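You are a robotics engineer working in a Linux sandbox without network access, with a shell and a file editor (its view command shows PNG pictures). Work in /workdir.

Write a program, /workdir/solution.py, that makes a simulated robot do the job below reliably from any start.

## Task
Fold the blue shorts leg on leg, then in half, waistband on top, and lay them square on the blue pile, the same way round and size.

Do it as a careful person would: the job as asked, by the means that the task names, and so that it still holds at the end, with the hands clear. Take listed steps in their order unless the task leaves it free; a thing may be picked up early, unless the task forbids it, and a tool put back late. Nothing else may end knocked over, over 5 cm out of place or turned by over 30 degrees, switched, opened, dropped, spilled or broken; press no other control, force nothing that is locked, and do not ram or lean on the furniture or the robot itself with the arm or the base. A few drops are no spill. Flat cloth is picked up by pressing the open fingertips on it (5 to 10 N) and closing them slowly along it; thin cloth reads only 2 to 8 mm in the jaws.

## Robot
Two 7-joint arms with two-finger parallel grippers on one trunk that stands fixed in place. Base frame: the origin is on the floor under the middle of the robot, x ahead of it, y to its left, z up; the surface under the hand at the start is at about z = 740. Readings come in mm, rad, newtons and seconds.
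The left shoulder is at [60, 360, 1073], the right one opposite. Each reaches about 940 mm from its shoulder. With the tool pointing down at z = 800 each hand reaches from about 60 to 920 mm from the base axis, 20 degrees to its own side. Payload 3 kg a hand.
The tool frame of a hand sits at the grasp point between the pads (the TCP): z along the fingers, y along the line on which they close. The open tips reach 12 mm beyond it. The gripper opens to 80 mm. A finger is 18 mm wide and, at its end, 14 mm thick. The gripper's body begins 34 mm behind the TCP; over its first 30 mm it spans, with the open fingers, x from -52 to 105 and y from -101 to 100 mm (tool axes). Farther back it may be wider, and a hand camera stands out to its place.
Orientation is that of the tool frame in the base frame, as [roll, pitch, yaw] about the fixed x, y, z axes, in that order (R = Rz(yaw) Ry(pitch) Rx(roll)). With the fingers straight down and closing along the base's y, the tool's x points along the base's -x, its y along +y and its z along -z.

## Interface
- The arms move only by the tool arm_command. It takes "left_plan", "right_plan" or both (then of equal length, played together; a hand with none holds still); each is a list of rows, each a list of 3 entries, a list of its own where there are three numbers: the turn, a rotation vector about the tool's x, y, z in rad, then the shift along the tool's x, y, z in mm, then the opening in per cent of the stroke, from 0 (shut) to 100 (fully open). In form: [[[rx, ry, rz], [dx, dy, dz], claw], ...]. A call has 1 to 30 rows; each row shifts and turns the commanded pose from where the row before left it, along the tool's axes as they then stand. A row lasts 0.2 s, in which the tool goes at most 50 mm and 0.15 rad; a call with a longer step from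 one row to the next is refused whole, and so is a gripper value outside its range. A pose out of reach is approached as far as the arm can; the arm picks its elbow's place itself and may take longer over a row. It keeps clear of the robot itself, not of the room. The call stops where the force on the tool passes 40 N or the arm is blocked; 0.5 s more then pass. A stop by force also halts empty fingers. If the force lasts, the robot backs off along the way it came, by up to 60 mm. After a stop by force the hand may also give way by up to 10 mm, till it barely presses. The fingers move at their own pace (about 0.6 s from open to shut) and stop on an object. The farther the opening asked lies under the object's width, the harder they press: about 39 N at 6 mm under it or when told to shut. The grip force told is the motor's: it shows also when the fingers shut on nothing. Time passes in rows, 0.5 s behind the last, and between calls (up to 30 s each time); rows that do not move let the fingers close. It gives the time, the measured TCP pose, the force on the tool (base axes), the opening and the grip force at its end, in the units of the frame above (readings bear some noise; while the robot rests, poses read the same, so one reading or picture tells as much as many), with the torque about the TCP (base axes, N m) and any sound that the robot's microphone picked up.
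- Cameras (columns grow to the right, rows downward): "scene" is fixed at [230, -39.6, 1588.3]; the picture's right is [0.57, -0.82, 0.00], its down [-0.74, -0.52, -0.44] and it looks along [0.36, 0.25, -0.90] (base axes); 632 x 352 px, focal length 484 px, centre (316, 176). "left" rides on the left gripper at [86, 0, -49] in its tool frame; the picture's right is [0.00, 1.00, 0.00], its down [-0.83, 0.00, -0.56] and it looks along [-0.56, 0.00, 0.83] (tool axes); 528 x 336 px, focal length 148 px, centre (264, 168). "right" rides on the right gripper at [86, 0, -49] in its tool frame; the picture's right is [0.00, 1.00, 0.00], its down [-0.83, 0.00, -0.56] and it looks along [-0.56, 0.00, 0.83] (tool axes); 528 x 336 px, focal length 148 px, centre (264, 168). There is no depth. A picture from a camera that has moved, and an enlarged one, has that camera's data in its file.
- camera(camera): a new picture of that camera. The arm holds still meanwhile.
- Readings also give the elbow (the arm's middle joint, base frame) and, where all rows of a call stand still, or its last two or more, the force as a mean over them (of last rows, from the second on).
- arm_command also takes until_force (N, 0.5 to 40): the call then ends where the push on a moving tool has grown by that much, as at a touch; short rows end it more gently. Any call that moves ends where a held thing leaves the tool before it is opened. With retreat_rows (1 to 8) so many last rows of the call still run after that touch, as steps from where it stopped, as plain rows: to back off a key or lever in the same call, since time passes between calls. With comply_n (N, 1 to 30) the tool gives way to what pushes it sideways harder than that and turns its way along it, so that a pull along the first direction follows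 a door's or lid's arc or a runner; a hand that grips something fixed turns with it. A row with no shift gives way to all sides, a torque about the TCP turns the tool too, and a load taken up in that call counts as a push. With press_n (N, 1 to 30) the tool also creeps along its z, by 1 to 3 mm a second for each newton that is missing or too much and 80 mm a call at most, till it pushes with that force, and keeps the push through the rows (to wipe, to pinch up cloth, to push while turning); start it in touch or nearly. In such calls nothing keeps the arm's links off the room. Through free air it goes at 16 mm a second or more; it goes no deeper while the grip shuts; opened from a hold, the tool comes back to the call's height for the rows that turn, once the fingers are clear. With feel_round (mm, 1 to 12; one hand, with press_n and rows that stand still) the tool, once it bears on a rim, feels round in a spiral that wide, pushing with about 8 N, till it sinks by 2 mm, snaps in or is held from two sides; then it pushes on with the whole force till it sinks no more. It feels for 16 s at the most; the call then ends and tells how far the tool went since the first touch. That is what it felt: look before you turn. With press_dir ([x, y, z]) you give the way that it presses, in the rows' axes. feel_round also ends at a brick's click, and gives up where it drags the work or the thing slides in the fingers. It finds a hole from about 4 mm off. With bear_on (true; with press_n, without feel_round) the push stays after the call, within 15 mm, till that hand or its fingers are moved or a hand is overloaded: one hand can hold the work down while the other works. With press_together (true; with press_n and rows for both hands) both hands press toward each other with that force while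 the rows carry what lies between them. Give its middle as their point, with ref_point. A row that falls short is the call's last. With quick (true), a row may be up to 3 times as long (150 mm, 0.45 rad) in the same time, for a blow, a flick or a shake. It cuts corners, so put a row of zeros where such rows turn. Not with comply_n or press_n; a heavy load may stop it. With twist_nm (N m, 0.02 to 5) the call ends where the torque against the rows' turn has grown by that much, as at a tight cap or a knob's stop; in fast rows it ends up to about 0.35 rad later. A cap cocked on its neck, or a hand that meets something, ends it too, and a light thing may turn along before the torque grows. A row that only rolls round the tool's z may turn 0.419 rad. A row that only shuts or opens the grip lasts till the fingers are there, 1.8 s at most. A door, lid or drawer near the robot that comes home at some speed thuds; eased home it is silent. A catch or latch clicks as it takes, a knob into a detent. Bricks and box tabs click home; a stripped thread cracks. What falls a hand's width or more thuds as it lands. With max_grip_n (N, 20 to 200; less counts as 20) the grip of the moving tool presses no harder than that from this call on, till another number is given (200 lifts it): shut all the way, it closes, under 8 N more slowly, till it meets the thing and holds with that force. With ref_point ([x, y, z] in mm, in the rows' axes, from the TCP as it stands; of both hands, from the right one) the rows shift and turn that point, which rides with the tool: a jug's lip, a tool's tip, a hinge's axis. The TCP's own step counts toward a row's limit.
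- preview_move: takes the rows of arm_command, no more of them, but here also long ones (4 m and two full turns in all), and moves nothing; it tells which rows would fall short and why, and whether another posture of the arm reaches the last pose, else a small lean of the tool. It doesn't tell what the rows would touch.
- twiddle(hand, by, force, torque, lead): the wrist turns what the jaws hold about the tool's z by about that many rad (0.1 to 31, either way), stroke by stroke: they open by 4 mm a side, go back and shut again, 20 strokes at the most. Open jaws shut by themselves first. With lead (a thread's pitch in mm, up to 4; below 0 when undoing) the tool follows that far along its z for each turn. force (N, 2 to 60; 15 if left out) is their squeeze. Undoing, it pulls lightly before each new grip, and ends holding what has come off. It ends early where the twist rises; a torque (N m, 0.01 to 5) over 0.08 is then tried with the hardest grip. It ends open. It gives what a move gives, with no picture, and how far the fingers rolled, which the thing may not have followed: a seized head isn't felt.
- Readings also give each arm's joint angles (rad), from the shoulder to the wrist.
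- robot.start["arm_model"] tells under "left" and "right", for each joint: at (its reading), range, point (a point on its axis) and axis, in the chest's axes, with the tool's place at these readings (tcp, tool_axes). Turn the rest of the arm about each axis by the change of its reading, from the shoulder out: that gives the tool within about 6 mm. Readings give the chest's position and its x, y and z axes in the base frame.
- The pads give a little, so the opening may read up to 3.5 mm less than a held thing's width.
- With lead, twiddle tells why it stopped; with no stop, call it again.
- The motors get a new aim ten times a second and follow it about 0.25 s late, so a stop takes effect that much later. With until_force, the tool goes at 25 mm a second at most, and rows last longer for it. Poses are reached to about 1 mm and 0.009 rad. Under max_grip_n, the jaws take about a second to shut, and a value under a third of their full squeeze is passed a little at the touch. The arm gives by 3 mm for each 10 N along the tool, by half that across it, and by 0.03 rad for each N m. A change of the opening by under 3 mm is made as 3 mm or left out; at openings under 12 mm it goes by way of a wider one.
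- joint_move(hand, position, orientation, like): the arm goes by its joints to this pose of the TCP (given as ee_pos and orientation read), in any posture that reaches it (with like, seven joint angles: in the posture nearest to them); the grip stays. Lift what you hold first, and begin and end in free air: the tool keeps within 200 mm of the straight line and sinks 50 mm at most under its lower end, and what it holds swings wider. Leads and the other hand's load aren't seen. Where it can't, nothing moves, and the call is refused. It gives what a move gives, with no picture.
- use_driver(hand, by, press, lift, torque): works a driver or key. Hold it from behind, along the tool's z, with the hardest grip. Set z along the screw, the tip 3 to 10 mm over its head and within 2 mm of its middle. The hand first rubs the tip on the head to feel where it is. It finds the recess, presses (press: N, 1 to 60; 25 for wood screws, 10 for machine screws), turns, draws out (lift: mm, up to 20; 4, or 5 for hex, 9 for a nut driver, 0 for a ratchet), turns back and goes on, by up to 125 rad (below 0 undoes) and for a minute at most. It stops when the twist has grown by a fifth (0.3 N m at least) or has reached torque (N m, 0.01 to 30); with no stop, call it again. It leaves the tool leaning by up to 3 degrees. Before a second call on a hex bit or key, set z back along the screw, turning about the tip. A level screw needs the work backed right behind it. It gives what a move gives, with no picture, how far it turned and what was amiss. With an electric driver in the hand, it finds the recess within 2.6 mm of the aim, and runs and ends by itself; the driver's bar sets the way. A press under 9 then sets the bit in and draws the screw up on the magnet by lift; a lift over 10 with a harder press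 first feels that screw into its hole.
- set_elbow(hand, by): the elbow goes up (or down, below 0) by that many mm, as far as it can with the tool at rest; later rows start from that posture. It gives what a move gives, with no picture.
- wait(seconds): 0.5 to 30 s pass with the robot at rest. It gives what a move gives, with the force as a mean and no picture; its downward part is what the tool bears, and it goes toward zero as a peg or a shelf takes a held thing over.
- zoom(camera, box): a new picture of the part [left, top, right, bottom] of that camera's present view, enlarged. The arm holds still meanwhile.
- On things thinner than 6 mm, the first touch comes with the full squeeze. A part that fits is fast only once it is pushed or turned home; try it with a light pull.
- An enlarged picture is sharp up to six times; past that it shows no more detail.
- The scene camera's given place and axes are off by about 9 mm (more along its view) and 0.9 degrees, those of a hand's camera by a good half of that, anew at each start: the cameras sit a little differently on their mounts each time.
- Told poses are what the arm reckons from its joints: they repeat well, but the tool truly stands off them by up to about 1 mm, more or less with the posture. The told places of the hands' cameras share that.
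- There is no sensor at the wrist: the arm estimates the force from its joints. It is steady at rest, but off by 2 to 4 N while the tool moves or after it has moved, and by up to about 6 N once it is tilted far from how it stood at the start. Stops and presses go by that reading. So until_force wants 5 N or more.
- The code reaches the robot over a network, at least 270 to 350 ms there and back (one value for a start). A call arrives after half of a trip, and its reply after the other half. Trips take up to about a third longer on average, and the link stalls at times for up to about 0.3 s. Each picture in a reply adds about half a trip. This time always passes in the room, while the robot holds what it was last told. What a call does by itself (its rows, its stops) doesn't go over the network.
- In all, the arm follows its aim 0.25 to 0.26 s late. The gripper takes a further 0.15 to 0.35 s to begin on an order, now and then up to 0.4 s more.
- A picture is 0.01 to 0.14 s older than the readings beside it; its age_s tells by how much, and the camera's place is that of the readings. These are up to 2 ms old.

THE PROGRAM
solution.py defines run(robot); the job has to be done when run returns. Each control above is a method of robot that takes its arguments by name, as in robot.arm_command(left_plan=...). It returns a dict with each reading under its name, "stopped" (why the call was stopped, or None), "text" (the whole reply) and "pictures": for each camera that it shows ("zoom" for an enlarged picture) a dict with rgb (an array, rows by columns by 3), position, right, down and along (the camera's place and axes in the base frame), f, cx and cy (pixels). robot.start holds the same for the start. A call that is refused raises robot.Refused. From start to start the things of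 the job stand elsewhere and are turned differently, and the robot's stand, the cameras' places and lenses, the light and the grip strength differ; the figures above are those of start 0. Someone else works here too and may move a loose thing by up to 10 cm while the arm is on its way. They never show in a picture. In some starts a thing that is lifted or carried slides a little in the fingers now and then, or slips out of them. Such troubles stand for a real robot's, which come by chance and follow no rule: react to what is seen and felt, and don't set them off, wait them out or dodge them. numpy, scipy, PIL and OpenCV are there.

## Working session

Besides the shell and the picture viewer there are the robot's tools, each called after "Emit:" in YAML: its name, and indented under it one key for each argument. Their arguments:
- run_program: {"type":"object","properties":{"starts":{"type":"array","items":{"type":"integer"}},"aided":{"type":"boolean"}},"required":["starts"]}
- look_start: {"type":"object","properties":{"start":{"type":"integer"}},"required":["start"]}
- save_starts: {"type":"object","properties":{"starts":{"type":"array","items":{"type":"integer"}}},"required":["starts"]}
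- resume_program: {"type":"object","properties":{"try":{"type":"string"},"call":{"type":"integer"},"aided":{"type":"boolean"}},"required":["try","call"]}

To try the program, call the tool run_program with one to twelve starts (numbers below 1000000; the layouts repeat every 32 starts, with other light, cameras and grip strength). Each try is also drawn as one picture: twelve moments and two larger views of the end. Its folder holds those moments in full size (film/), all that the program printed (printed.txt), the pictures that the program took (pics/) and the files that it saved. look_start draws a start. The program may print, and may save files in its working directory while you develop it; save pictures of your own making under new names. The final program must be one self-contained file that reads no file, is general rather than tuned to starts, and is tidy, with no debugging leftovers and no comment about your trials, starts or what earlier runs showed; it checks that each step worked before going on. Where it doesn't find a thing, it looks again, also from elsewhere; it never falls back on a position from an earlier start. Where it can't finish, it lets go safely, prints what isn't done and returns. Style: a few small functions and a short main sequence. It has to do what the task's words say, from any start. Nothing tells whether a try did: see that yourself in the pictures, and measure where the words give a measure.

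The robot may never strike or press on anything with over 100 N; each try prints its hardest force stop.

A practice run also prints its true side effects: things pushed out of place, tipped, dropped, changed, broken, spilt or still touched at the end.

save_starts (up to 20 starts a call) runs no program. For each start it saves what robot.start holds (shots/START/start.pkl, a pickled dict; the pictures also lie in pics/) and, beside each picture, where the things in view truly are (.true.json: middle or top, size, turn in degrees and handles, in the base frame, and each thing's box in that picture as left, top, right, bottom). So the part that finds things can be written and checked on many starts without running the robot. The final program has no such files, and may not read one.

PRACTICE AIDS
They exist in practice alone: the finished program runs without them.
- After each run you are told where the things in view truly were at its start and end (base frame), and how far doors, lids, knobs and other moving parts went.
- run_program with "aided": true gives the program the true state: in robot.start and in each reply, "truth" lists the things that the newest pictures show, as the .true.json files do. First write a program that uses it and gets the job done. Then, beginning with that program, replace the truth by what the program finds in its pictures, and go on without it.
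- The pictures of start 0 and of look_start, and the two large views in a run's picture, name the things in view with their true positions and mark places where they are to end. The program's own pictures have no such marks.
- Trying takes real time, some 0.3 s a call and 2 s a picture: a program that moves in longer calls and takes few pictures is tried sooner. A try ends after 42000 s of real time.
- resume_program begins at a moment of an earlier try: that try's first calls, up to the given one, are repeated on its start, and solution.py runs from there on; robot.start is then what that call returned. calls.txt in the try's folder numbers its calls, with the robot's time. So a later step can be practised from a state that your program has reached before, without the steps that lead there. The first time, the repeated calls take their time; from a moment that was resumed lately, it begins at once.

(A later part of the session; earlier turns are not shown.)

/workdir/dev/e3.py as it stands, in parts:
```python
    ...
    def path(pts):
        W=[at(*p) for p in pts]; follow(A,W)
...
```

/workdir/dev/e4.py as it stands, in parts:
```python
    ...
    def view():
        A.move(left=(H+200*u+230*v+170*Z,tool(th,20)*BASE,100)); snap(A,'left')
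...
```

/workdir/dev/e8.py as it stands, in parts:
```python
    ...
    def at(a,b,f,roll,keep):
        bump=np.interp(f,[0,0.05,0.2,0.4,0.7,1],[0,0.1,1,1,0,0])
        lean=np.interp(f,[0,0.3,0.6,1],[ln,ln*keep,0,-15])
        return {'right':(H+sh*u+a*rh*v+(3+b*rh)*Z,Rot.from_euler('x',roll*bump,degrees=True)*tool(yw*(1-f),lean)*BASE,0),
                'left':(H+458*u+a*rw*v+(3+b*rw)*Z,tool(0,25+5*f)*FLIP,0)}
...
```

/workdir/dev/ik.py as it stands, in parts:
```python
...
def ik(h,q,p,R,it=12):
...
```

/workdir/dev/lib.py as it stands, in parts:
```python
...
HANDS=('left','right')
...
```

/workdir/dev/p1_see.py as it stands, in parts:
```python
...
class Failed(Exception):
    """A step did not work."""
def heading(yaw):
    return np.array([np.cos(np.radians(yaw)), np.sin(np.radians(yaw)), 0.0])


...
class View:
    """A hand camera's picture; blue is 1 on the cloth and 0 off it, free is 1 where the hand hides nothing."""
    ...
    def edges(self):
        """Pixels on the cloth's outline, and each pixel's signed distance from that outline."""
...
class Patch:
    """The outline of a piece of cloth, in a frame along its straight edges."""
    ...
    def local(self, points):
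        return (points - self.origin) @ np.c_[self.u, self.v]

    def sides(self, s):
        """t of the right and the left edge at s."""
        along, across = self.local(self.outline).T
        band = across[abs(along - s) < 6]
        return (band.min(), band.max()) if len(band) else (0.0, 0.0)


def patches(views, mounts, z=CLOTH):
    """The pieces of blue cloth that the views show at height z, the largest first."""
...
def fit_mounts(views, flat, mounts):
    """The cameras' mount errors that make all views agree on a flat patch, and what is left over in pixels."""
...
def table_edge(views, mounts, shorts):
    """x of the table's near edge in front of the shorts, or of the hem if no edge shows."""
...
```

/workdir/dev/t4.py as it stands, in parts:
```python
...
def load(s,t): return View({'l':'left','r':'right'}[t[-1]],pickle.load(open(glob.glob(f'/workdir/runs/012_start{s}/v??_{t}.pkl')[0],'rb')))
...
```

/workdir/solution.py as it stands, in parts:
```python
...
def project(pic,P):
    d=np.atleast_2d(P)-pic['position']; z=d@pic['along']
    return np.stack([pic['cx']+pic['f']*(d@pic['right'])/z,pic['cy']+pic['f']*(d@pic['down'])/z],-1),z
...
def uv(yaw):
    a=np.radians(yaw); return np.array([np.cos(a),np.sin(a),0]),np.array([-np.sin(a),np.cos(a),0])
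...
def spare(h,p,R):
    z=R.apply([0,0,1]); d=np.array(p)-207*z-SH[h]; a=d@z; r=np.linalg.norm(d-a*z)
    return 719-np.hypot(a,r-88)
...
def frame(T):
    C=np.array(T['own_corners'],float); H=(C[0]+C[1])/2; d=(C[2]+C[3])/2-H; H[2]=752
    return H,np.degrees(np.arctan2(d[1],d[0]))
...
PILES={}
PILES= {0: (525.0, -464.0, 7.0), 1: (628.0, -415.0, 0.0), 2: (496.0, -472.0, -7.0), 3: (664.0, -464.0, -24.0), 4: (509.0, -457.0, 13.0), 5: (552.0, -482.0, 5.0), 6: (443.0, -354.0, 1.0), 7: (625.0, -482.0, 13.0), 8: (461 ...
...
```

```bash
cd /workdir; cat > dev/p2_arms.py <<'E'


# ---------------------------------------------------------------- moving

def tool(yaw, lean=0.0, roll=0.0):
    """Fingers down; at yaw 0 they close along y, lean points them toward +x and roll toward +y."""
    return Rot.from_euler('ZXY', [yaw, roll, 180 - lean], degrees=True)


def eye(point, height, yaw, lean):
    """The pose of a shut hand whose camera stands that high over the table at point."""
    turn = tool(yaw, lean)
    return np.array([point[0], point[1], TABLE + height]) - turn.apply([86, 0, -50]), turn, 0


def left_reaches(place, turn):
    """Whether the left wrist, 207 mm behind the TCP and 88 mm aside, stays within the arm's stretch."""
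    along, wrist = turn.apply(UP), place - 207 * turn.apply(UP) - [60, 360, 1073]
    return np.hypot(wrist @ along, np.linalg.norm(np.cross(wrist, along)) - 88) < 706


class Arms:
    """Both arms and their cameras. A pose is (place, turn, opening); a goal maps hands to poses."""

    def __init__(self, robot):
        self.robot, self.state = robot, robot.start
        self.opening = dict.fromkeys(HANDS, 100.0)
        self.mounts = dict.fromkeys(HANDS, np.zeros(6))
        self.holding = False

    def pose(self, hand):
        return (np.array(self.state[hand + '_ee_pos'], float),
                Rot.from_euler('xyz', self.state[hand + '_orientation']), self.opening[hand])

    def width(self, hand):
        return self.state[hand + '_grip_width']

    def play(self, goals, **options):
        """Sends one row for each goal. Returns why the arms were stopped, or None."""
        for first in range(0, len(goals), 30):
            plans = {}
            for hand in goals[0]:
                poses = [self.pose(hand)] + [goal[hand] for goal in goals[first:first + 30]]
                plans[hand + '_plan'] = [[(a.inv() * b).as_rotvec().tolist(), a.inv().apply(q - p).tolist(), float(opening)]
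                                         for (p, a, _), (q, b, opening) in zip(poses, poses[1:])]
                self.opening[hand] = poses[-1][2]
            self.state = self.robot.arm_command(**plans, **options)
            if self.state['stopped']:
                return self.state['stopped']
        return None

    def follow(self, goals, step=45, exact=True, **options):
        """Goes through the goals in straight lines and, if exact, checks that the last is reached."""
        rows, last = [], {hand: self.pose(hand) for hand in goals[0]}
        for goal in goals:
            legs = {h: (p, a, goal[h][0] - p, (a.inv() * goal[h][1]).as_rotvec()) for h, (p, a, _) in last.items()}
            count = 1 + int(max(max(np.linalg.norm(d) / step, np.linalg.norm(r) / 0.14) for _, _, d, r in legs.values()))
            rows += [{h: (p + d * k / count, a * Rot.from_rotvec(r * k / count), goal[h][2])
                      for h, (p, a, d, r) in legs.items()} for k in range(1, count + 1)]
            last = goal
        stopped = self.play(rows, **options)
        short = max(np.linalg.norm(self.pose(hand)[0] - last[hand][0]) for hand in last)
        if exact and (stopped or short > 25):
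            raise Failed(f'a move ended {short:.0f} mm short ({stopped or "out of reach"})')

    def go(self, step=45, exact=True, **goal):
        self.follow([goal], step, exact)

    def rise(self, height, **openings):
        self.go(exact=False, **{hand: (self.pose(hand)[0] + height * UP, self.pose(hand)[1], opening)
                                for hand, opening in openings.items()})

    def pinch(self, goal, travel, force, rows):
        """Presses the open fingertips on the cloth and shuts them slowly while the hands travel."""
        self.go(25, **{hand: (place - 11 * turn.apply(UP), turn, opening) for hand, (place, turn, opening) in goal.items()})
        start = {hand: self.pose(hand) for hand in goal}
        parts = np.clip(np.arange(-5, rows + 3) / rows, 0, 1)
        if self.play([{h: (p + travel[h] * part, a, opening * (1 - part)) for h, (p, a, opening) in start.items()}
                      for part in parts], press_n=force):
            self.play([{hand: self.pose(hand) for hand in goal}] * 4, press_n=force)

    def look(self, **goal):
        """The views of these hands from these poses, or from as near to them as they get."""
        self.follow([goal, goal], exact=False)
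        return [View(hand, self.robot.camera(camera=hand)['pictures'][hand]) for hand in goal]


# ---------------------------------------------------------------- finding things

def look_down(arms, point, spread=190):
    return arms.look(left=eye(point + [-30, spread, 0], 400, 0, -30), right=eye(point + [-30, -spread, 0], 400, 0, -30))


def survey(arms):
    """Finds the shorts and the pile, and calibrates the hand cameras on the shorts' outline."""
    for centre in ([550, 25, 0], [620, 100, 0], [500, -80, 0]):
        views = look_down(arms, np.array(centre, float), 275)
        found = patches(views, arms.mounts)
        if len(found) < 2:
            continue
        shorts, pile = found[0].middle, found[1].middle
        views += arms.look(left=eye(shorts + [0, 150, 0], 330, -90, -34), right=eye(pile + [0, 50, 0], 400, 90, -34))
        views += arms.look(left=eye(shorts + [-20, 380, 0], 330, 30, -28), right=eye(shorts + [0, -160, 0], 360, 90, -34))
        views += look_down(arms, shorts)
        mounts, misfit = fit_mounts(views, found[0], arms.mounts)
        if misfit < 1.0:
            arms.mounts = mounts
            return found[:2]
    raise Failed('the shorts and the pile were not found')


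def find_shorts(arms, guess):
    """The shorts' outline from above their middle, and the views that show it."""
    point = guess.middle
    for _ in range(3):
        views = look_down(arms, point)
        found = sorted(patches(views, arms.mounts), key=lambda patch: np.linalg.norm(patch.middle - point))
        if found and np.linalg.norm(found[0].middle - point) < 45:
            return found[0], views
        point = found[0].middle if found else point + [40, 60, 0]
    raise Failed('the shorts were not found again')


def find_pile(arms, guess):
    """The pile's outline and the height of its top garment's rim, which follows from its size seen from two heights."""
    point = guess.middle
    for _ in range(3):
        views = [arms.look(right=eye(point + [0, aside, 0], height, 90, -34))[0] for aside, height in ((70, 400), (80, 260))]

        def seen(view, z):
            return min(patches([view], arms.mounts, z), key=lambda patch: np.linalg.norm(patch.middle - point), default=None)

        flat = [seen(view, CLOTH) for view in views]
        if all(flat) and np.linalg.norm(flat[0].middle - point) < 35:
            (a, b), (high, low) = (patch.length for patch in flat), (view.camera(arms.mounts)[0][2] - CLOTH for view in views)
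            rim = CLOTH + np.clip((a - b) / (a / high - b / low), 0, 120)
            return seen(views[0], rim), rim
        point = flat[0].middle if flat[0] else point + [40, -60, 0]
    raise Failed('the pile was not found again')
E
cat > dev/p3_job.py <<'E'


# ---------------------------------------------------------------- the job

HEM_YAW, HEM_LEAN, HEM_IN = 18, 24, 15
HEM_WAY = [(0.087, 0.996), (0.12, 0.90), (0.3, 0.76), (0.55, 0.56), (0.8, 0.3), (0.93, 0.06)]
WAIST_WAY = [(0.087, 0.996), (0.19, 0.93), (0.36, 0.79), (0.58, 0.58), (0.82, 0.28), (1.02, 0.08)]
STROKE = 9
GRIP_LEFT, GRIP_RIGHT = 40, 22


def slide(arms, shorts, target):
    """Presses on both sides of the flat shorts and slides them square, the middle of their hems to target."""
    s = 0.47 * shorts.length
    right, left = shorts.sides(s)

    def hands(part, height):
        yaw = shorts.yaw * (1 - part)
        middle = shorts.at(0, 0, height) + (target - shorts.origin) * part + s * heading(yaw)
        return {'left': (middle + (left - 16) * heading(yaw + 90), tool(yaw - 90), 60),
                'right': (middle + (right + 16) * heading(yaw + 90), tool(yaw + 90), 60)}

    arms.go(**hands(0, 60))
    arms.go(25, **hands(0, 9))
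    rows = 1 + int(max(np.linalg.norm(hands(1, 0)[h][0] - hands(0, 0)[h][0]) for h in HANDS) / 12)
    arms.play([hands(max(k, 0) / rows, 9) for k in range(-6, rows + 1)], press_n=5)
    arms.rise(70, left=60, right=60)


def square_shorts(arms, shorts, pile):
    """Brings the flat shorts square and clear of the pile, to where both hands reach their left side."""
    shorts, views = find_shorts(arms, shorts)
    if np.ptp(shorts.sides(15)) < 1.2 * np.ptp(shorts.sides(shorts.length - 15)):
        raise Failed('the shorts do not lie flat with their hems toward the robot')
    x = max(table_edge(views, arms.mounts, shorts) + 10, 282)
    clear = max(p[1] - shorts.sides(p[0] - x)[0] for p in pile.outline[::8]) + 15
    target = np.array([x, max(clear, 80 + 0.7 * (x - 282)), 0])
    for _ in range(3):
        if abs(shorts.yaw) < 2.5 and np.linalg.norm(shorts.origin - target) < 16:
            break
        slide(arms, shorts, target)
        shorts.middle = target + shorts.length / 2 * heading(0)
        shorts, _ = find_shorts(arms, shorts)
    return shorts


def grip(arms, goal, travel, force, rows, least):
    """Pinches the cloth, and again with any hand that holds less than least, which is all the layers."""
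    arms.go(**{hand: (place + 70 * UP, turn, opening) for hand, (place, turn, opening) in goal.items()})
    arms.holding = True
    for more in (0, 2, 4):
        arms.pinch(goal, travel, force + more, rows)
        goal = {hand: pose for hand, pose in goal.items() if arms.width(hand) < least[hand]}
        if not goal:
            return
        if more < 4:
            for height in (0, 20):
                arms.rise(height, **{hand: pose[2] for hand, pose in goal.items()})
    check_held(arms)


def check_held(arms):
    if min(map(arms.width, HANDS)) < 1:
        raise Failed('a hand does not hold the cloth')


def stroke(arms, shorts, s, opening):
    """Brushes the folded-over leg flat toward its outer edge at s."""
    edge = shorts.sides(s)[0]
    way = [(0, 80, 50), (0, 80, STROKE), (0, -20, STROKE), (0, -20, 25), (20, -15, 60)]
    arms.follow([{'right': (shorts.at(s + ds, edge + dt, height), tool(shorts.yaw + 90), opening)} for ds, dt, height in way], 25)


def fold_leg_on_leg(arms, shorts):
    """The right hand takes the left hem corner, the left hand the left waist corner, and both turn that half over."""
    yaw, u, v, top = shorts.yaw, shorts.u, shorts.v, shorts.length - 17
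    outward = heading(yaw + HEM_YAW + 90)
    hem = shorts.at(HEM_IN, shorts.sides(HEM_IN)[1] - 2, 3) - 24 * outward
    waist = shorts.at(top, shorts.sides(top - 5)[1] - 19, 3)
    arms.go(left=(waist + 130 * UP - 60 * u + 60 * v, tool(yaw - 100), 50), right=(shorts.at(120, -80, 150), tool(yaw + 10), 42))
    grip(arms, {'left': (waist, tool(yaw - 180, -25), 50), 'right': (hem, tool(yaw + HEM_YAW, HEM_LEAN), 42)},
         {'left': -18 * v, 'right': -15 * outward}, 9, 10, {'left': 3.6, 'right': 2.8})
    (hem_s, hem_r), (waist_s, waist_r) = (shorts.local(arms.pose(hand)[0]) for hand in ('right', 'left'))

    def hands(part, hem, waist):
        lean = np.interp(part, [0, 0.3, 0.6, 1], [HEM_LEAN, HEM_LEAN / 2, 0, -15])
        roll = np.interp(part, [0, 0.05, 0.2, 0.4, 0.7], [0, 3, 31, 31, 0])     # keeps the right arm under the left
        return {'right': (shorts.at(hem_s, -hem[0] * hem_r, 3 + hem[1] * hem_r), tool(yaw + HEM_YAW * (1 - part), lean, roll), 0),
                'left': (shorts.at(waist_s, -waist[0] * waist_r, 3 + waist[1] * waist_r), tool(yaw - 180, -25 - 5 * part), 0)}

    way = [hands(a / np.pi, *[(-np.cos(a), np.sin(a))] * 2) for a in np.radians(np.linspace(6, 88, 14))]
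    way += [hands(0.53 + 0.47 * w[0], h, w) for h, w in zip(HEM_WAY, WAIST_WAY)]
    arms.follow(way, 26)
    check_held(arms)
    (left, left_turn, _), (right, right_turn, _) = arms.pose('left'), arms.pose('right')
    arms.follow([{'left': (left - back * u + up * UP, left_turn, 50), 'right': (right - out * v + up * UP, right_turn, 50)}
                 for back, out, up in [(5, 5, 0), (10, 10, 0), (15, 15, 0), (25, 30, 3), (35, 45, 6), (35, 55, 40), (30, 45, 80)]])
    arms.holding = False
    arms.go(left=(shorts.at(330, 100, 200), tool(yaw - 90), 60), right=(shorts.at(45, -230, 70), tool(yaw + 90), 60))
    for s, opening in ((45, 60), (0.55 * shorts.length, 60), (shorts.length - 22, 10)):
        stroke(arms, shorts, s, opening)
    arms.rise(120, right=0)


def check_strip(arms, shorts):
    """The outline of the shorts folded leg on leg, if they are that."""
    guess = Patch(shorts.outline[shorts.local(shorts.outline)[:, 1] < 0])
    strip, _ = find_shorts(arms, guess)
    if abs(strip.width - shorts.width / 2) > 45 or abs(strip.length - shorts.length) > 40:
        raise Failed('the legs do not lie on each other')
    return strip


def fold_onto_pile(arms, strip, pile, rim):
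    """Lifts the strip by its fold line, so that it hangs in half, and lays it on the pile, free ends first."""
    s = strip.length - pile.length + 6
    right, left = strip.sides(s)[0] + GRIP_RIGHT, strip.sides(s + 40)[1] - GRIP_LEFT
    grip(arms, {'left': (strip.at(s, left, 5), tool(strip.yaw - 90, 18), 100), 'right': (strip.at(s, right, 5), tool(strip.yaw + 90), 100)},
         dict.fromkeys(HANDS, 0), 10, 14, dict.fromkeys(HANDS, 6.5))
    start = arms.pose('left')[0]
    span = (start - arms.pose('right')[0]) @ strip.v + 3

    def hands(place, yaw, roll, lean=30, opening=0):
        return {'left': (place, tool(yaw - 90, lean, roll), opening),
                'right': (place - span * heading(yaw + 90), tool(yaw + 90, 0, -0.6 * roll), opening)}

    yaw = pile.yaw + 0.9
    end = pile.at(pile.length / 2 - 99, left - 4, rim - TABLE + 22)
    while not left_reaches(*hands(end, yaw, 25)['left'][:2]):
        end = end + [-1.2, 1.4, 0.8]
    for swing in range(0, 90, 2):
        top = end + 250 * heading(yaw + swing) + 245 * UP
        if left_reaches(*hands(top, yaw + swing, 60)['left'][:2]):
            break
    arms.follow([hands(start + height * UP, strip.yaw, 0, 18) for height in (20, 50, 300)], 30)
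    check_held(arms)
    start, parts = arms.pose('left')[0], np.clip(np.arange(1, 20) / 17, 0, 1)
    arms.follow([hands(start + (top + 15 * UP - start) * q, strip.yaw + (yaw + swing - strip.yaw) * q, 60 * q, 18 + 12 * q)
                 for q in parts ** 2 * (3 - 2 * parts)], 48)
    check_held(arms)
    arms.follow([hands(end + (top - end) * q, yaw + swing * q ** 0.5, 25 + 35 * q) for q in np.linspace(1, 0, 19)])
    check_held(arms)
    arms.follow([hands(end - back * heading(yaw) + up * UP, yaw, 25, 30, opening) for back, up, opening in
                 [(5, 0, 20), (10, 0, 40), (20, 2, 60), (35, 4, 60), (55, 10, 60), (70, 40, 60), (80, 90, 60)]])
    arms.holding = False
    arms.rise(80, left=60, right=60)


def check_stack(arms, pile, rim):
    """Checks that the pile has grown in height and that nothing stands out over its edges."""
    arms.go(exact=False, left=(np.array([450, 200, 1000.0]), tool(-45), 0))
    stack, new_rim = find_pile(arms, pile)
    before, after = pile.local(pile.outline), pile.local(stack.outline)
    over = max(*(after.max(0) - before.max(0)), *(before.min(0) - after.min(0)))
    if over > 30 or new_rim < rim + 4:
        raise Failed(f'the shorts do not lie square on the pile (out by {over:.0f} mm)')


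def withdraw(arms):
    """Sets down what is held, and takes the hands clear."""
    if arms.holding:
        drop = max(0, min(arms.pose(hand)[0][2] for hand in HANDS) - TABLE - 70)
        arms.follow([{hand: (arms.pose(hand)[0] - drop * UP, *arms.pose(hand)[1:]) for hand in HANDS}], exact=False, until_force=12)
        arms.rise(0, left=60, right=60)
    arms.go(exact=False, **{hand: (place + max(0, TABLE + 250 - place[2]) * UP, turn, 60)
                            for hand, (place, turn, _) in zip(HANDS, map(arms.pose, HANDS))})


def run(robot):
    arms = Arms(robot)
    try:
        shorts, pile = survey(arms)
        shorts = square_shorts(arms, shorts, pile)
        fold_leg_on_leg(arms, shorts)
        pile, rim = find_pile(arms, pile)
        fold_onto_pile(arms, check_strip(arms, shorts), pile, rim)
        check_stack(arms, pile, rim)
        print('The shorts are folded and lie on the pile.')
    except (Failed, robot.Refused) as trouble:
        print('Not done:', trouble)
    withdraw(arms)
E
cat > dev/hook.py <<'E'


# ================= development wrapper
import pickle, time, zlib, traceback
def log(*a):
    s=' '.join(str(np.round(x,1).tolist()) if isinstance(x,(np.ndarray,float,np.floating)) else str(x) for x in a)
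    with open('log.txt','a') as f: f.write(s+'\n')
def ri(x): return np.round(np.array(x,float)).astype(int).tolist()
DEV={'stage':'start','n':0,'truth':None,'calls':0}
class Spy:
    def __init__(s,r): s.r=r; s.start=r.start; s.Refused=r.Refused
    def __getattr__(s,k): return getattr(s.r,k)
    def arm_command(s,**k):
        L=s.r.arm_command(**k); DEV['calls']+=1
        log('   ',DEV['calls'],DEV['stage'],{a:b for a,b in k.items() if not a.endswith('plan')} or '',*[f"| {ri(L[h+'_ee_pos'])} F{ri(L[h+'_wrist_force'])} w{L[h+'_grip_width']}" for h in HANDS],('STOP '+L['stopped'][:90]) if L['stopped'] else '')
        return L
    def camera(s,camera,tag=None):
        r=s.r.camera(camera=camera); p=dict(r['pictures'][camera]); DEV['n']+=1; DEV['calls']+=1
        name=f"v{DEV['n']:02d}_{tag or DEV['stage']+'-'+camera[0]}"; p['hand']=camera; p['mounts']=DEV['arms'].mounts
        cv2.imwrite(name+'.png',p['rgb'][:,:,::-1]); pickle.dump(p,open(name+'.pkl','wb'))
        for t in r.get('truth',[]):
            if t['name']=='blue shorts': DEV['truth']=t
            if t['name'].startswith('folded') and t['centre'][2]>756: DEV['pile']=t
        return r
def _wrap(name,after=None):
    f=globals()[name]
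    def g(*a,**k):
        old=DEV['stage']; DEV['stage']=name.split('_')[-1] if name.startswith(('find','check')) else name.split('_')[0]
        if name=='fold_onto_pile': DEV['stage']='carry'
        if old=='stack': DEV['stage']='stack'
        try: r=f(*a,**k)
        finally: DEV['stage']=old
        if after: after(r,*a)
        return r
    globals()[name]=g
def _p(p): return f'o{ri(p.origin[:2])} yaw {p.yaw} size {ri([p.length,p.width])}'
def _corners(p):
    T=DEV['truth']
    if not T: return ''
    C=np.array(T['own_corners']+[T['neck']],float); return ri(np.c_[p.local(C),C[:,2]]),T['top_z']
def _pile(r,*a):
    P=DEV.get('pile'); log('PILE',_p(r[0]),'rim',r[1],(ri(r[0].local(np.array(P['centre']))-[r[0].length/2,0]),P['yaw']+90,P['centre']) if P else '')
    DEV['piles']=DEV.get('piles',[])+[r]; pickle.dump([(p.outline,z) for p,z in DEV['piles']],open('piles.pkl','wb'))
    if len(DEV['piles'])>1:
        p=DEV['piles'][0][0]; b,c=p.local(p.outline),p.local(r[0].outline)
        log('OVER far,left',ri(c.max(0)-b.max(0)),'near,right',ri(b.min(0)-c.min(0)),_corners(p))
_wrap('survey',lambda r,A:log('SURVEY',_p(r[0]),_p(r[1]),ri(A.mounts['left'][:3]),ri(A.mounts['right'][:3])))
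_wrap('square_shorts',lambda r,*a:(DEV.update(flat=r),log('SQUARE',_p(r),_corners(r))))
_wrap('fold_leg_on_leg',lambda r,*a:log('FOLDED',time.time()-DEV['t0']))
_wrap('check_strip',lambda r,*a:log('STRIP',_p(r),_corners(DEV['flat'])))
_wrap('fold_onto_pile',lambda r,*a:log('LAID',time.time()-DEV['t0']))
_wrap('check_stack'); _wrap('find_pile',_pile)
_pinch=Arms.pinch
def _pinch2(s,goal,*a): _pinch(s,goal,*a); log('PINCH',{h:s.width(h) for h in goal})
Arms.pinch=_pinch2
_init=Arms.__init__
def _init2(s,r): _init(s,r); DEV['arms']=s
Arms.__init__=_init2
def key(start): return ri(start['pictures']['scene']['position'])+ri(start['left_ee_pos'])
_run=run; _print=print
def print(*a): _print(*a); log('SAID',*a)
def run(robot):
    DEV['t0']=time.time(); k=key(robot.start); log('KEY',k)
    v=variant(k) if 'variant' in globals() else {}
    globals().update(v); log('VARIANT',v)
    try: _run(Spy(robot))
    except Exception: log('ERROR',traceback.format_exc()); raise
    log('END',time.time()-DEV['t0'],DEV['arms'].state['clock'])
E
python3 - <<'E'
import pickle,numpy as np
for s in (0,1,2): 
    st=pickle.load(open(f'/workdir/shots/{s}/start.pkl','rb')); print(st['pictures']['scene']['position'],st['pictures']['scene']['f'],st['left_ee_pos'])
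E
ls shots
```

```text
[ 230.   -39.6 1588.3] 483.6 [526.8, 308.1, 1060.1]
[ 347.6  -40.6 1612. ] 483.6 [467.5, 320.4, 1011.6]
[ 299.2  160.5 1642.9] 483.6 [599.4, 309.5, 1061.4]
0
1
10
11
12
13
14
15
16
17
18
19
2
20
21
22
23
24
25
26
27
28
29
3
30
31
4
5
6
7
8
9
```

Emit:
save_starts:
  starts: [35,67,99,46]

```text
shots/35: start.pkl, pics/000_scene.true.json, pics/000_right.true.json, pics/000_left.true.json
shots/67: start.pkl, pics/000_scene.true.json, pics/000_right.true.json, pics/000_left.true.json
shots/99: start.pkl, pics/000_scene.true.json, pics/000_right.true.json, pics/000_left.true.json
shots/46: start.pkl, pics/000_scene.true.json, pics/000_right.true.json, pics/000_left.true.json
```

```bash
cd /workdir; python3 - <<'E'
import pickle,numpy as np,json
for s in (3,35,67,99,14,46): 
    st=pickle.load(open(f'/workdir/shots/{s}/start.pkl','rb')); p=st['pictures']['scene']
    T={t['name']:t['centre'] for c in('scene','left','right') for t in json.load(open(f'shots/{s}/pics/000_{c}.true.json'))['things']}
    print(s,p['position'],p['f'],st['left_ee_pos'],st['pictures']['left']['position'],T)
E
```

```text
3 [ 203.2  207.2 1635.3] 483.6 [518.2, 354.3, 1013.8] [ 429.7  353.7 1062. ] {'blue shorts': [578.0, 70.0, 743.0], 'folded blue shorts': [672.0, -449.0, 748.0]}
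35 [ 500.2   93.6 1647.1] 483.6 [440.5, 290.7, 1068.7] [ 354.   290.7 1118.5] {'blue shorts': [578.0, 70.0, 743.0], 'folded blue shorts': [672.0, -449.0, 748.0]}
67 [ 380.6   91.4 1621.4] 483.6 [455.6, 250.7, 1012.0] [ 369.8  250.1 1061.5] {'blue shorts': [578.0, 70.0, 743.0], 'folded blue shorts': [672.0, -449.0, 748.0]}
99 [ 647.6   -2.3 1656.1] 483.6 [474.1, 319.5, 990.1] [ 388.6  319.  1040.1] {'blue shorts': [578.0, 70.0, 743.0], 'folded blue shorts': [672.0, -449.0, 748.0]}
14 [ 247.7 -118.5 1604.5] 483.6 [545.7, 313.9, 1077.0] [ 459.3  314.5 1126.8] {'blue shorts': [568.0, 120.0, 743.0], 'folded blue shorts': [640.0, -465.0, 748.0]}
46 [ 220.2  195.4 1577.8] 483.6 [458.8, 295.9, 990.3] [ 372.2  296.1 1040.1] {'blue shorts': [568.0, 120.0, 743.0], 'folded blue shorts': [640.0, -465.0, 748.0]}
```

```bash
cd /workdir; cat dev/ik.py; cat > dev/fake2.py <<'E'
"""kinematic stand-in with drawn pictures: catches python errors and reach shortfalls. fake2.py SID"""
import sys,pickle,json,os,numpy as np,importlib.util,cv2
from scipy.spatial.transform import Rotation as Rot
sys.path.insert(0,'/workdir/dev'); import ik as IK; import lib
sid=int(sys.argv[1]); st=pickle.load(open(f'/workdir/shots/{sid}/start.pkl','rb'))
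T=[t for c in['scene','left','right'] for t in json.load(open(f'/workdir/shots/{sid}/pics/000_{c}.true.json'))['things'] if t['name']=='blue shorts'][0]
lib.PILES.update({15:(591,-346,-16),19:(695,-447,4)}); PX,PY,PS=lib.PILES[sid%32]
H,th=lib.frame(T); edge=np.floor((np.array(T['own_corners'])[:,0].min()-18-229)/50)*50+229
half=[(474,0),(474,198),(440,200),(350,252),(225,281),(200,290),(0,316),(0,35),(195,8),(205,0)]
pile=[(132,152),(132,-35),(90,-38),(55,-60),(55,-135),(45,-135),(45,-146),(-134,-125),(-134,152)]
sp=importlib.util.spec_from_file_location('s','/workdir/solution.py'); S=importlib.util.module_from_spec(sp); sp.loader.exec_module(S)
os.makedirs('/tmp/fk',exist_ok=True); os.chdir('/tmp/fk'); open('log.txt','w')
class Refused(Exception): pass
def world(P,o,yaw,z): u,v=lib.uv(yaw); return np.array([[o[0],o[1],z]+a*u+b*v for a,b in P])
class R:
    start=st; Refused=Refused
    def __init__(s): s.s=dict(st); s.s['stopped']=None; s.s['text']=''; s.n=0; s.q={h:st[h+'_joint angles'] for h in('left','right')}; s.seen=set(); s.H=H; s.th=th; s.state=0
    def arm_command(s,**k):
        old=s.s; s.s=dict(s.s); s.n+=1; stage=S.DEV['stage']
        assert len({len(k[h+'_plan']) for h in('left','right') if h+'_plan' in k})==1
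        for h in('left','right'):
            if h+'_plan' not in k: continue
            p=np.array(s.s[h+'_ee_pos']); Q=Rot.from_euler('xyz',s.s[h+'_orientation']); m=1e9; M=0
            assert 1<=len(k[h+'_plan'])<=30; f=3 if k.get('quick') else 1
            for r,d,g in k[h+'_plan']:
                assert np.linalg.norm(d)<=50*f and np.linalg.norm(r)<=0.15*f and 0<=g<=100,(r,d,g)
                p=p+Q.apply(d); Q=Q*Rot.from_rotvec(r); m=min(m,lib.spare(h,p,Q)); M=max(M,lib.spare(h,p,Q))
                if os.environ.get('IK'):
                    s.q[h],e,a,mg=IK.ik(h,s.q[h],p,Q,7)
                    if (e>3 or mg.min()<0.02) and (s.n,h) not in s.seen: s.seen.add((s.n,h)); print(stage,s.n,h,'ik',round(e),'joint',mg.argmin()+1,p.round(),s.q[h].round(2))
            if 'press_n' in k: p=p+Q.apply([0,0,1])*(p[2]-756)/-Q.apply([0,0,1])[2] if p[2]<775 else p
            if m<10: print(stage,s.n,h,'reach margin',round(m),p.round())
            if M>505: print(stage,s.n,h,'too near',round(719-M),p.round())
            s.s[h+'_ee_pos']=p.tolist(); s.s[h+'_orientation']=Q.as_euler('xyz').tolist(); s.s[h+'_grip_width']=max(8,g*0.8); n=len(k[h+'_plan'])
        if stage=='square' and 'press_n' in k:
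            l,r=(np.array(s.s[h+'_ee_pos']) for h in('left','right')); s.th=np.degrees(np.arctan2(*(l-r)[1::-1]))-90; s.H=(l+r)/2-223*lib.uv(s.th)[0]
        s.state=max(s.state,{'fold':1,'carry':2}.get(stage,0))
        s.s['clock']=round(s.s['clock']+0.2*n+0.85,1)
        return s.s
    def camera(s,camera):
        s.s=dict(s.s); s.s['clock']=round(s.s['clock']+0.6,1); Q=Rot.from_euler('xyz',s.s[camera+'_orientation'])
        p=dict(position=np.array(s.s[camera+'_ee_pos'])+Q.apply([86,0,-49]),right=Q.apply([0,1,0]),down=Q.apply([-.829,0,-.559]),along=Q.apply([-.559,0,.829]),f=148,cx=264,cy=168)
        im=np.full((336*3,528*3,3),(90,85,80),np.uint8); mir=[(a,-b) for a,b in half[::-1]]
        polys=[(world([(edge,-900),(1000,-900),(1000,700),(edge,700)],(0,0),0,740),(170,162,145)),(world(pile,(PX,PY),PS,764+16*(s.state==2)),(55,80,115))]
        if s.state<2: polys.append((world(mir+(half if s.state==0 else []),s.H,s.th,744),(55,80,115)))
        for P,c in polys:
            P=np.concatenate([np.linspace(a,b,40) for a,b in zip(P,np.roll(P,-1,0))]); q,z=lib.project(p,P)
            cv2.fillPoly(im,[np.round((q[z>20]*3-.5)*16).astype(np.int32)],c,shift=4)
        p['rgb']=cv2.resize(im,(528,336),interpolation=cv2.INTER_AREA); s.s['pictures']={camera:p}
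        return s.s
r=R(); S.run(r); print('calls',r.n,'clock',r.s['clock'])
E
cat > dev/mk.sh <<'E'
#!/bin/bash
cd /workdir; cat dev/p1_see.py dev/p2_arms.py dev/p3_job.py > dev/main.py
if [ "$1" = final ]; then cp dev/main.py solution.py; else cat dev/main.py dev/hook.py $1 > solution.py; fi
E
chmod +x dev/mk.sh; dev/mk.sh; IK=1 python3 dev/fake2.py 0; grep -v "^    " /tmp/fk/log.txt
```

```text
import pickle,numpy as np
from scipy.spatial.transform import Rotation as Rot
_m=pickle.load(open('/workdir/shots/0/start.pkl','rb'))['arm_model']
def fk(h,q):
    m=_m[h]; P=np.array(m['point']+[m['tcp']],float)+[0,0,1073]; Ax=np.array(m['axis'],float); T=np.array(m['tool_axes'],float).T
    for i in range(7):
        a=Ax[i]/np.linalg.norm(Ax[i]); t=q[i]-m['at'][i]; K=np.array([[0,-a[2],a[1]],[a[2],0,-a[0]],[-a[1],a[0],0]])
        R=np.eye(3)+np.sin(t)*K+(1-np.cos(t))*K@K
        P[i+1:]=(P[i+1:]-P[i])@R.T+P[i]; Ax[i+1:]=Ax[i+1:]@R.T; T=R@T
    return P,Ax,T
def ik(h,q,p,R,it=12):
    q=np.array(q,float); lo,hi=np.array(_m[h]['range']).T; mid=(lo+hi)/2; sp=(hi-lo)/2
    for k in range(it):
        P,Ax,T=fk(h,q); e=np.r_[(p-P[7])/300,(R*Rot.from_matrix(T).inv()).as_rotvec()]
        J=np.vstack([np.cross(Ax,P[7]-P[:7]).T/300,Ax.T]); Ji=J.T@np.linalg.inv(J@J.T+1e-4*np.eye(6))
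        g=-((q-mid)/sp)**9*0.3; g[2]+=-0.02*q[2]
        q=np.clip(q+Ji@e+(np.eye(7)-Ji@J)@g*(k<it-3),lo,hi)
    P,Ax,T=fk(h,q); mg=np.minimum(q-lo,hi-q)
    return q,np.linalg.norm(p-P[7]),(R*Rot.from_matrix(T).inv()).magnitude(),mg
The shorts are folded and lie on the pile.
calls 37 clock 123.7
KEY [230, -40, 1588, 527, 308, 1060]
VARIANT {}
SURVEY o[341, 70] yaw -0.25 size [469, 628] o[385, -488] yaw 6.75 size [278, 314] [0, 0, 0] [0, 0, 0]
SQUARE o[288, 84] yaw 0.0 size [472, 628] 
PINCH {'left': 8, 'right': 8}
FOLDED 4.3
PILE o[392, -477] yaw 7.0 size [265, 299] rim 762.9 
STRIP o[288, -75] yaw 1.0 size [474, 311] 
PINCH {'left': 8, 'right': 8}
LAID 5.3
PILE o[392, -477] yaw 7.0 size [265, 297] rim 779.5 
OVER far,left [0, -1] near,right [0, -1] 
SAID The shorts are folded and lie on the pile.
END 5.6 123.7
```

```bash
cd /workdir; for s in $(seq 1 31); do echo "== $s $(IK=1 python3 dev/fake2.py $s 2>&1 | tail -8 | cut -c1-120 | grep -v 'are folded' | tr '\n' '|') $(grep SQUARE /tmp/fk/log.txt | cut -c7-20)"; done
```

```text
== 1 calls 37 clock 123.7|  o[288, 85] ya
== 2 carry 32 right ik 0 joint 7 [ 332. -564.  808.] [-0.2   0.15 -0.23  2.77  1.75  0.12 -3.63]|carry 32 right too near 189 [ 307. -561.  888.]|carry 33 right ik 27 joint 4 [ 307. -561.  928.] [-0.75 -0.54  0.1   3.04  0.49  0.41 -2.55]|carry 33 right too near 192 [ 307. -561.  968.]|stack 35 right ik 1 joint 4 [ 334. -531.  980.] [-0.81 -0.74  0.34  3.04  0.44  0.61 -2.34]|stack 35 right too near 207 [ 495. -355. 1050.]|calls 37 clock 123.8|  o[282, 81] ya
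== 3 carry 31 right reach margin -13 [ 527. -517.  802.]|carry 32 right ik 109 joint 1 [ 522. -515.  802.] [-2.86 -0.51  2.86  2.04  2.86 -0.3   1.74]|carry 33 right ik 31 joint 1 [ 454. -484.  932.] [-2.86 -0.15  2.65  2.22  2.86 -0.52  1.64]|stack 35 right ik 50 joint 5 [ 489. -461.  985.] [-2.76 -0.17  2.58  2.07  2.86 -0.58  1.8 ]|stack 36 right ik 1134 joint 2 [ 665. -343. 1015.] [ 1.49 -1.73  2.86  0.1   2.86 -0.58 -3.65]|start 37 right ik 265 joint 1 [ 665. -335.  950.] [-2.86 -1.37  2.86  0.1   2.86 -0.58 -3.65]|calls 37 clock 122.8|  o[288, 84] ya
== 4 calls 37 clock 123.7|  o[288, 84] ya
== 5 calls 37 clock 123.7|  o[288, 84] ya
== 6 carry 32 right ik 18 joint 4 [ 292. -465.  807.] [ 1.59  0.75 -1.44  3.04  2.01  0.75 -3.33]|carry 32 right too near 101 [ 267. -466.  887.]|carry 33 right ik 235 joint 2 [ 267. -466.  927.] [ 2.64  1.73 -2.69  3.04  0.63  1.32 -2.31]|carry 33 right too near 107 [ 267. -466.  967.]|stack 35 right ik 88 joint 4 [ 292. -433.  979.] [ 2.3   1.57 -2.27  3.04  1.01  1.33 -2.5 ]|stack 35 right too near 139 [ 442. -236. 1050.]|calls 37 clock 123.0|  o[282, 125] y
== 7 calls 37 clock 123.2|  o[288, 84] ya
== 8 carry 32 right ik 0 joint 7 [ 359. -579.  799.] [-0.34  0.21 -0.12  2.7   1.56  0.15 -3.63]|carry 32 right too near 199 [ 289. -583.  889.]|carry 33 right ik 7 joint 4 [ 289. -583.  929.] [-0.8  -0.52  0.01  3.04  0.44  0.48 -2.8 ]|carry 33 right too near 204 [ 289. -583.  969.]|stack 35 right ik 5 joint 4 [ 313. -549.  981.] [-0.83 -0.76  0.23  3.04  0.4   0.65 -2.56]|stack 35 right too near 205 [ 459. -348. 1050.]|calls 37 clock 124.0|  o[282, 82] ya
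== 9 carry 32 right too near 210 [ 357. -523.  887.]|carry 33 right too near 213 [ 357. -523.  967.]|calls 37 clock 123.8|  o[282, 80] ya
== 10 carry 32 right ik 27 joint 4 [ 316. -523.  864.] [-0.41 -0.23  0.07  3.04  1.03  0.07 -2.75]|carry 32 right too near 164 [ 311. -522.  889.]|carry 33 right ik 66 joint 4 [ 311. -522.  929.] [-0.8  -0.69  0.37  3.04  0.7   0.49 -2.45]|carry 33 right too near 168 [ 311. -522.  969.]|stack 35 right ik 13 joint 4 [ 339. -495.  981.] [-0.87 -0.89  0.6   3.04  0.67  0.72 -2.29]|stack 35 right too near 194 [ 506. -331. 1050.]|calls 37 clock 122.7|  o[288, 85] ya
== 11 calls 37 clock 123.8|  o[288, 84] ya
== 12 carry 32 right too near 209 [ 318. -579.  887.]|carry 33 right too near 212 [ 318. -579.  967.]|calls 37 clock 123.8|  o[288, 85] ya
== 13 calls 37 clock 124.0|  o[288, 84] ya
== 14 calls 37 clock 123.8|  o[288, 84] ya
== 15 carry 32 right ik 3 joint 4 [ 396. -405.  864.] [-0.44 -0.14  0.5   3.04  0.53 -0.03 -1.78]|carry 32 right too near 196 [ 391. -404.  889.]|carry 33 right ik 10 joint 4 [ 391. -404.  929.] [-0.48 -0.52  0.55  3.04  0.59  0.34 -1.8 ]|carry 33 right too near 198 [ 391. -404.  969.]|calls 37 clock 123.2|  o[288, 138] y
== 16 fold 21 right ik 0 joint 1 [706. -24. 804.] [ 2.85 -1.52 -1.77  1.31 -1.47  1.39 -0.57]|carry 32 right ik 0 joint 4 [ 349. -455.  889.] [ 0.53 -0.9  -1.38  3.04 -1.44  0.68 -1.12]|carry 32 right too near 169 [ 349. -455.  889.]|carry 33 right ik 10 joint 4 [ 349. -455.  929.] [ 0.42 -1.03 -1.18  3.04 -1.23  0.82 -1.23]|carry 33 right too near 173 [ 349. -455.  969.]|stack 35 right too near 205 [ 521. -222. 1050.]|calls 37 clock 123.8|  o[288, 129] y
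== 17 calls 37 clock 123.0|  o[288, 83] ya
== 18 calls 37 clock 124.0|  o[288, 84] ya
== 19 survey 4 right ik 31 joint 4 [ 614.   33. 1025.] [ 0.85  0.81 -0.3   0.99 -0.03  1.87 -0.47]|survey 4 right reach margin -11 [ 627.  -16. 1054.]|fold 21 right ik 144 joint 2 [788.   0. 802.] [ 0.47  1.73  0.03  0.1  -0.02  1.62 -1.12]|fold 21 right reach margin -13 [808. -95. 812.]|calls 37 clock 124.7|  o[338, 119] y
== 20 carry 32 right ik 0 joint 7 [ 383. -525.  796.] [-0.05  0.23 -0.23  2.69  1.73  0.14 -3.63]|carry 32 right too near 176 [ 309. -531.  886.]|carry 33 right ik 54 joint 4 [ 309. -531.  926.] [-0.67 -0.61  0.08  3.04  0.48  0.47 -2.66]|carry 33 right too near 180 [ 309. -531.  966.]|stack 35 right ik 28 joint 4 [ 333. -497.  978.] [-0.72 -0.84  0.35  3.04  0.48  0.68 -2.43]|stack 35 right too near 192 [ 477. -291. 1050.]|calls 37 clock 124.7|  o[288, 84] ya
== 21 carry 32 right ik 0 joint 4 [ 356. -475.  839.] [-1.93  0.15  1.79  3.02  0.98 -0.2  -2.47]|carry 32 right too near 170 [ 347. -472.  889.]|carry 33 right ik 8 joint 4 [ 347. -472.  929.] [-2.76  0.99  2.    3.04 -1.27  0.81 -0.93]|carry 33 right too near 173 [ 347. -472.  969.]|stack 35 right too near 212 [ 546. -295. 1050.]|calls 37 clock 124.0|  o[288, 83] ya
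== 22 calls 37 clock 123.7|  o[288, 84] ya
== 23 fold 19 right ik 0 joint 4 [ 327. -252.  777.] [ 0.38  0.17 -0.01  3.02 -0.06 -0.04 -1.15]|calls 37 clock 124.0|  o[282, 78] ya
== 24 carry 32 right ik 5 joint 4 [ 336. -523.  862.] [-0.19 -0.18 -0.16  3.04  0.89  0.03 -2.65]|carry 32 right too near 181 [ 331. -522.  887.]|carry 33 right ik 41 joint 4 [ 331. -522.  927.] [-0.66 -0.56  0.21  3.04  0.53  0.38 -2.34]|carry 33 right too near 184 [ 331. -522.  967.]|stack 35 right ik 0 joint 4 [ 359. -494.  979.] [-0.74 -0.74  0.45  3.03  0.48  0.6  -2.16]|stack 35 right too near 210 [ 525. -327. 1050.]|calls 37 clock 123.2|  o[288, 85] ya
== 25 carry 31 right ik 376 joint 1 [ 812. -479. 1042.] [-2.86 -1.73  2.86  0.1   2.86 -0.58 -3.65]|carry 32 right ik 473 joint 1 [ 512. -601.  797.] [-2.86 -1.73  2.86  0.1   2.86 -0.58 -3.65]|carry 33 right ik 561 joint 1 [ 438. -610.  927.] [-2.86 -1.73  2.86  0.1   2.86 -0.58 -3.65]|stack 35 right ik 544 joint 1 [ 461. -575.  979.] [-2.86 -1.73  2.86  0.1   2.86 -0.58 -3.65]|stack 36 right ik 375 joint 1 [ 601. -363. 1015.] [-2.86 -1.73  2.86  0.1   2.86 -0.58 -3.65]|start 37 right ik 327 joint 1 [ 601. -355.  950.] [-2.86 -1.73  2.86  0.1   2.86 -0.58 -3.65]|calls 37 clock 123.7|  o[338, 119] y
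== 26 calls 37 clock 122.7|  o[288, 84] ya
== 27 carry 32 right too near 210 [ 348. -539.  886.]|carry 33 right too near 213 [ 348. -539.  966.]|calls 37 clock 123.2|  o[288, 84] ya
== 28 calls 37 clock 122.8|  o[288, 84] ya
== 29 calls 37 clock 123.2|  o[288, 84] ya
== 30 carry 32 right ik 9 joint 4 [ 374. -435.  799.] [ 0.    0.2  -0.23  3.04 -0.06 -0.36 -1.42]|carry 32 right too near 140 [ 331. -421.  885.]|carry 33 right ik 113 joint 4 [ 331. -421.  925.] [-0.53 -0.93  0.72  3.04  0.89  0.62 -1.95]|carry 33 right too near 143 [ 331. -421.  965.]|stack 35 right ik 5 joint 4 [ 360. -397.  978.] [-0.7  -1.03  0.86  3.04  0.82  0.84 -1.91]|stack 35 right too near 193 [ 534. -256. 1050.]|calls 37 clock 122.8|  o[282, 122] y
== 31 survey 4 right reach margin 5 [ 575.   21. 1054.]|calls 37 clock 124.5|  o[288, 84] ya
```

```bash
cd /workdir; python3 - <<'E'
import re
p=open('dev/p3_job.py').read()
p=p.replace("max(clear, 80 + 0.7 * (x - 282))","max(clear, 100 + 0.4 * (x - 282))")
p=p.replace('''def stroke(arms, shorts, s, opening):''','''def stroke(arms, shorts, s, opening, roll):''')
p=p.replace("tool(shorts.yaw + 90), opening)} for ds","tool(shorts.yaw + 90, 0, roll), opening)} for ds")
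p=p.replace('''    for s, opening in ((45, 60), (0.55 * shorts.length, 60), (shorts.length - 22, 10)):
        stroke(arms, shorts, s, opening)
    arms.rise(120, right=0)
''','''    for s, opening, roll in ((45, 60, 0), (0.55 * shorts.length, 60, 0), (shorts.length - 25, 0, -20)):
        stroke(arms, shorts, s, opening, roll)
    arms.rise(120, left=0, right=0)
''')
p=p.replace('''        return {'left': (place, tool(yaw - 90, lean, roll), opening),
                'right': (place - span * heading(yaw + 90), tool(yaw + 90, 0, -0.6 * roll), opening)}
''','''        other = place - span * heading(yaw + 90)
        tilt = np.interp(np.hypot(other[0] - 60, other[1] + 360), [260, 450, 600, 880], [-22, 12, 25, 58]) * min(1, roll / 25)
        return {'left': (place, tool(yaw - 90, lean, roll), opening), 'right': (other, tool(yaw + 90, 0, -tilt), opening)}
''')
p=p.replace('''    arms.follow([hands(end - back * heading(yaw) + up * UP, yaw, 25, 30, opening) for back, up, opening in
                 [(5, 0, 20), (10, 0, 40), (20, 2, 60), (35, 4, 60), (55, 10, 60), (70, 40, 60), (80, 90, 60)]])
    arms.holding = False
    arms.rise(80, left=60, right=60)
''','''    arms.follow([{hand: (place - back * heading(yaw) + up * UP, turn, opening) for hand, (place, turn, _) in hands(end, yaw, 25).items()}
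                 for back, up, opening in [(5, 0, 20), (10, 0, 40), (20, 2, 60), (35, 4, 60), (55, 10, 60), (65, 40, 60), (30, 90, 60), (0, 170, 60)]], exact=False)
    arms.holding = False
''')
open('dev/p3_job.py','w').write(p)
E
dev/mk.sh; for s in 2 3 6 8 10 14 15 16 19 20 21 23 25 30; do echo "== $s $(IK=1 python3 dev/fake2.py $s 2>&1 | grep -v 'are folded\|^calls' | head -4 | cut -c1-110 | tr '\n' '|')"; done
```

```text
== 2 
== 3 
== 6 carry 32 right ik 8 joint 4 [ 282. -466.  837.] [-0.25 -0.22 -0.2   3.04 -0.29  0.55 -1.77]|carry 32 right too near 206 [ 347. -464.  967.]|
== 8 
== 10 
== 14 
== 15 
== 16 survey 4 right ik 0 joint 4 [ 573.   46. 1043.] [0.62 1.24 0.07 0.11 0.09 2.32 0.31]|survey 4 right reach margin -1 [ 578.   28. 1054.]|square 5 right ik 169 joint 4 [ 578.   28. 1054.] [0.55 1.52 0.13 0.1  0.27 2.54 0.78]|square 6 right ik 221 joint 4 [ 574.   22. 1035.] [0.56 1.65 0.1  0.1  0.28 2.63 0.68]|
== 19 survey 4 right ik 31 joint 4 [ 614.   33. 1025.] [ 0.85  0.81 -0.3   0.99 -0.03  1.87 -0.47]|survey 4 right reach margin -11 [ 627.  -16. 1054.]|
== 20 survey 4 right ik 7 joint 4 [ 576.   86. 1021.] [ 0.85  1.08 -0.18  0.48 -0.11  2.1  -0.49]|survey 4 right reach margin -12 [ 590.   31. 1054.]|
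== 21 
== 23 
== 25 
== 30 
```

```bash
cd /workdir; python3 - <<'E'
p=open('dev/p2_arms.py').read()
p=p.replace('''    return arms.look(left=eye(point + [-30, spread, 0], 400, 0, -30), right=eye(point + [-30, -spread, 0], 400, 0, -30))
''','''    x, y = point[0] - 30, point[1]
    return arms.look(left=eye([x, max(y + spread, 60)], 400, 0, -30), right=eye([x, min(y - spread, -60)], 400, 0, -30))
''')
open('dev/p2_arms.py','w').write(p)
p=open('dev/p3_job.py').read()
a=p.index("def stroke("); b=p.index("def fold_leg_on_leg")
p=p[:a]+p[b:]
a=p.index("    arms.go(left=(shorts.at(330, 100, 200)"); b=p.index("def check_strip")
p=p[:a]+'''    arms.go(left=(shorts.at(330, 100, 200), tool(yaw - 90), 0), right=(shorts.at(60, -200, 120), tool(yaw + 45), 0))


def smooth(arms, shorts):
    """Brushes the folded-over half flat toward its outer edge, at the hem, the hip and the waist."""
    for s, opening, roll in ((45, 60, 0), (0.55 * shorts.length, 60, 0), (shorts.length - 25, 0, -20)):
        edge, turn = shorts.sides(s)[0], tool(shorts.yaw + 90, 0, roll)
        way = [(0, 80, 60), (0, 80, STROKE), (0, -20, STROKE), (0, -20, 25), (20, -15, 60)]
        arms.follow([{'right': (shorts.at(s + ds, edge + dt, height), turn, opening)} for ds, dt, height in way], 30)
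    arms.rise(120, right=0)


'''+p[b:]
p=p.replace("        fold_leg_on_leg(arms, shorts)\n","        fold_leg_on_leg(arms, shorts)\n        smooth(arms, shorts)\n")
open('dev/p3_job.py','w').write(p)
p=open('dev/hook.py').read()
p=p.replace("_wrap('fold_leg_on_leg',lambda r,*a:log('FOLDED',time.time()-DEV['t0']))","""def _folded(r,A,S):
    if globals().get('PEEK'):
        DEV['stage']='raw'; look_down(A,S.middle-[0,160,0]); DEV['stage']='start'
        A.go(left=(S.at(330, 100, 200), tool(-90), 0),right=(S.at(60, -200, 120), tool(45), 0))
    log('FOLDED',time.time()-DEV['t0'],_corners(S))
_wrap('fold_leg_on_leg',_folded); _wrap('smooth')""")
p=p.replace("def key(start): return ri(start['pictures']['scene']['position'])+ri(start['left_ee_pos'])","def key(start): return min(KEYS,key=lambda s:np.linalg.norm(np.array(KEYS[s])-start['left_ee_pos'])) if 'KEYS' in globals() else None")
open('dev/hook.py','w').write(p)
E
cat > dev/mk.sh <<'E'
#!/bin/bash
cd /workdir; cat dev/p1_see.py dev/p2_arms.py dev/p3_job.py > dev/main.py
if [ "$1" = final ]; then cp dev/main.py solution.py; exit; fi
cat dev/main.py dev/hook.py $1 > solution.py
python3 - >> solution.py <<'P'
import pickle,os
print('KEYS=',{int(s):list(pickle.load(open(f'/workdir/shots/{s}/start.pkl','rb'))['left_ee_pos']) for s in os.listdir('/workdir/shots')})
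P
E
cat > dev/v13.py <<'E'
IDS=[0,2,6,10,15,16,19,20,25,26,30,31]
def variant(s):
    k=IDS.index(s)
    way=[[(0.087,0.996),(0.19,0.93),(0.36,0.79),(0.58,0.58),(0.8,0.3),(0.93,0.06)],
         [(0.087, 0.98), (0.12, 0.90), (0.3, 0.76), (0.55, 0.56), (0.8, 0.3), (0.95, 0.06)],
         [(0.03,0.97),(0.08,0.87),(0.28,0.71),(0.54,0.51),(0.8,0.27),(0.98,0.06)]][k%3]
    return dict(PEEK=1,HEM_WAY=way,STROKE=[9,12][k//3%2],HEM_YAW=[16,26][k//6],HEM_LEAN=[23,26][k//6],HEM_IN=[16,12][k//6])
E
dev/mk.sh dev/v13.py; IK=1 python3 dev/fake2.py 20; grep -v "^    " /tmp/fk/log.txt | tail -12
```

```text
survey 4 right reach margin 8 [ 590.  -60. 1054.]
The shorts are folded and lie on the pile.
calls 38 clock 131.8
SURVEY o[335, 225] yaw -1.0 size [472, 630] o[335, -421] yaw 4.25 size [279, 314] [0, 0, 0] [0, 0, 0]
SQUARE o[288, 103] yaw 0.0 size [472, 630] 
PINCH {'left': 8, 'right': 8}
FOLDED 3.3 
PILE o[344, -412] yaw 3.5 size [265, 297] rim 762.8 
STRIP o[288, -57] yaw 1.0 size [474, 311] 
PINCH {'left': 8, 'right': 8}
LAID 4.7
PILE o[344, -412] yaw 4.0 size [265, 297] rim 779.4 
OVER far,left [0, 0] near,right [0, -2] 
SAID The shorts are folded and lie on the pile.
END 5.1 131.8
```

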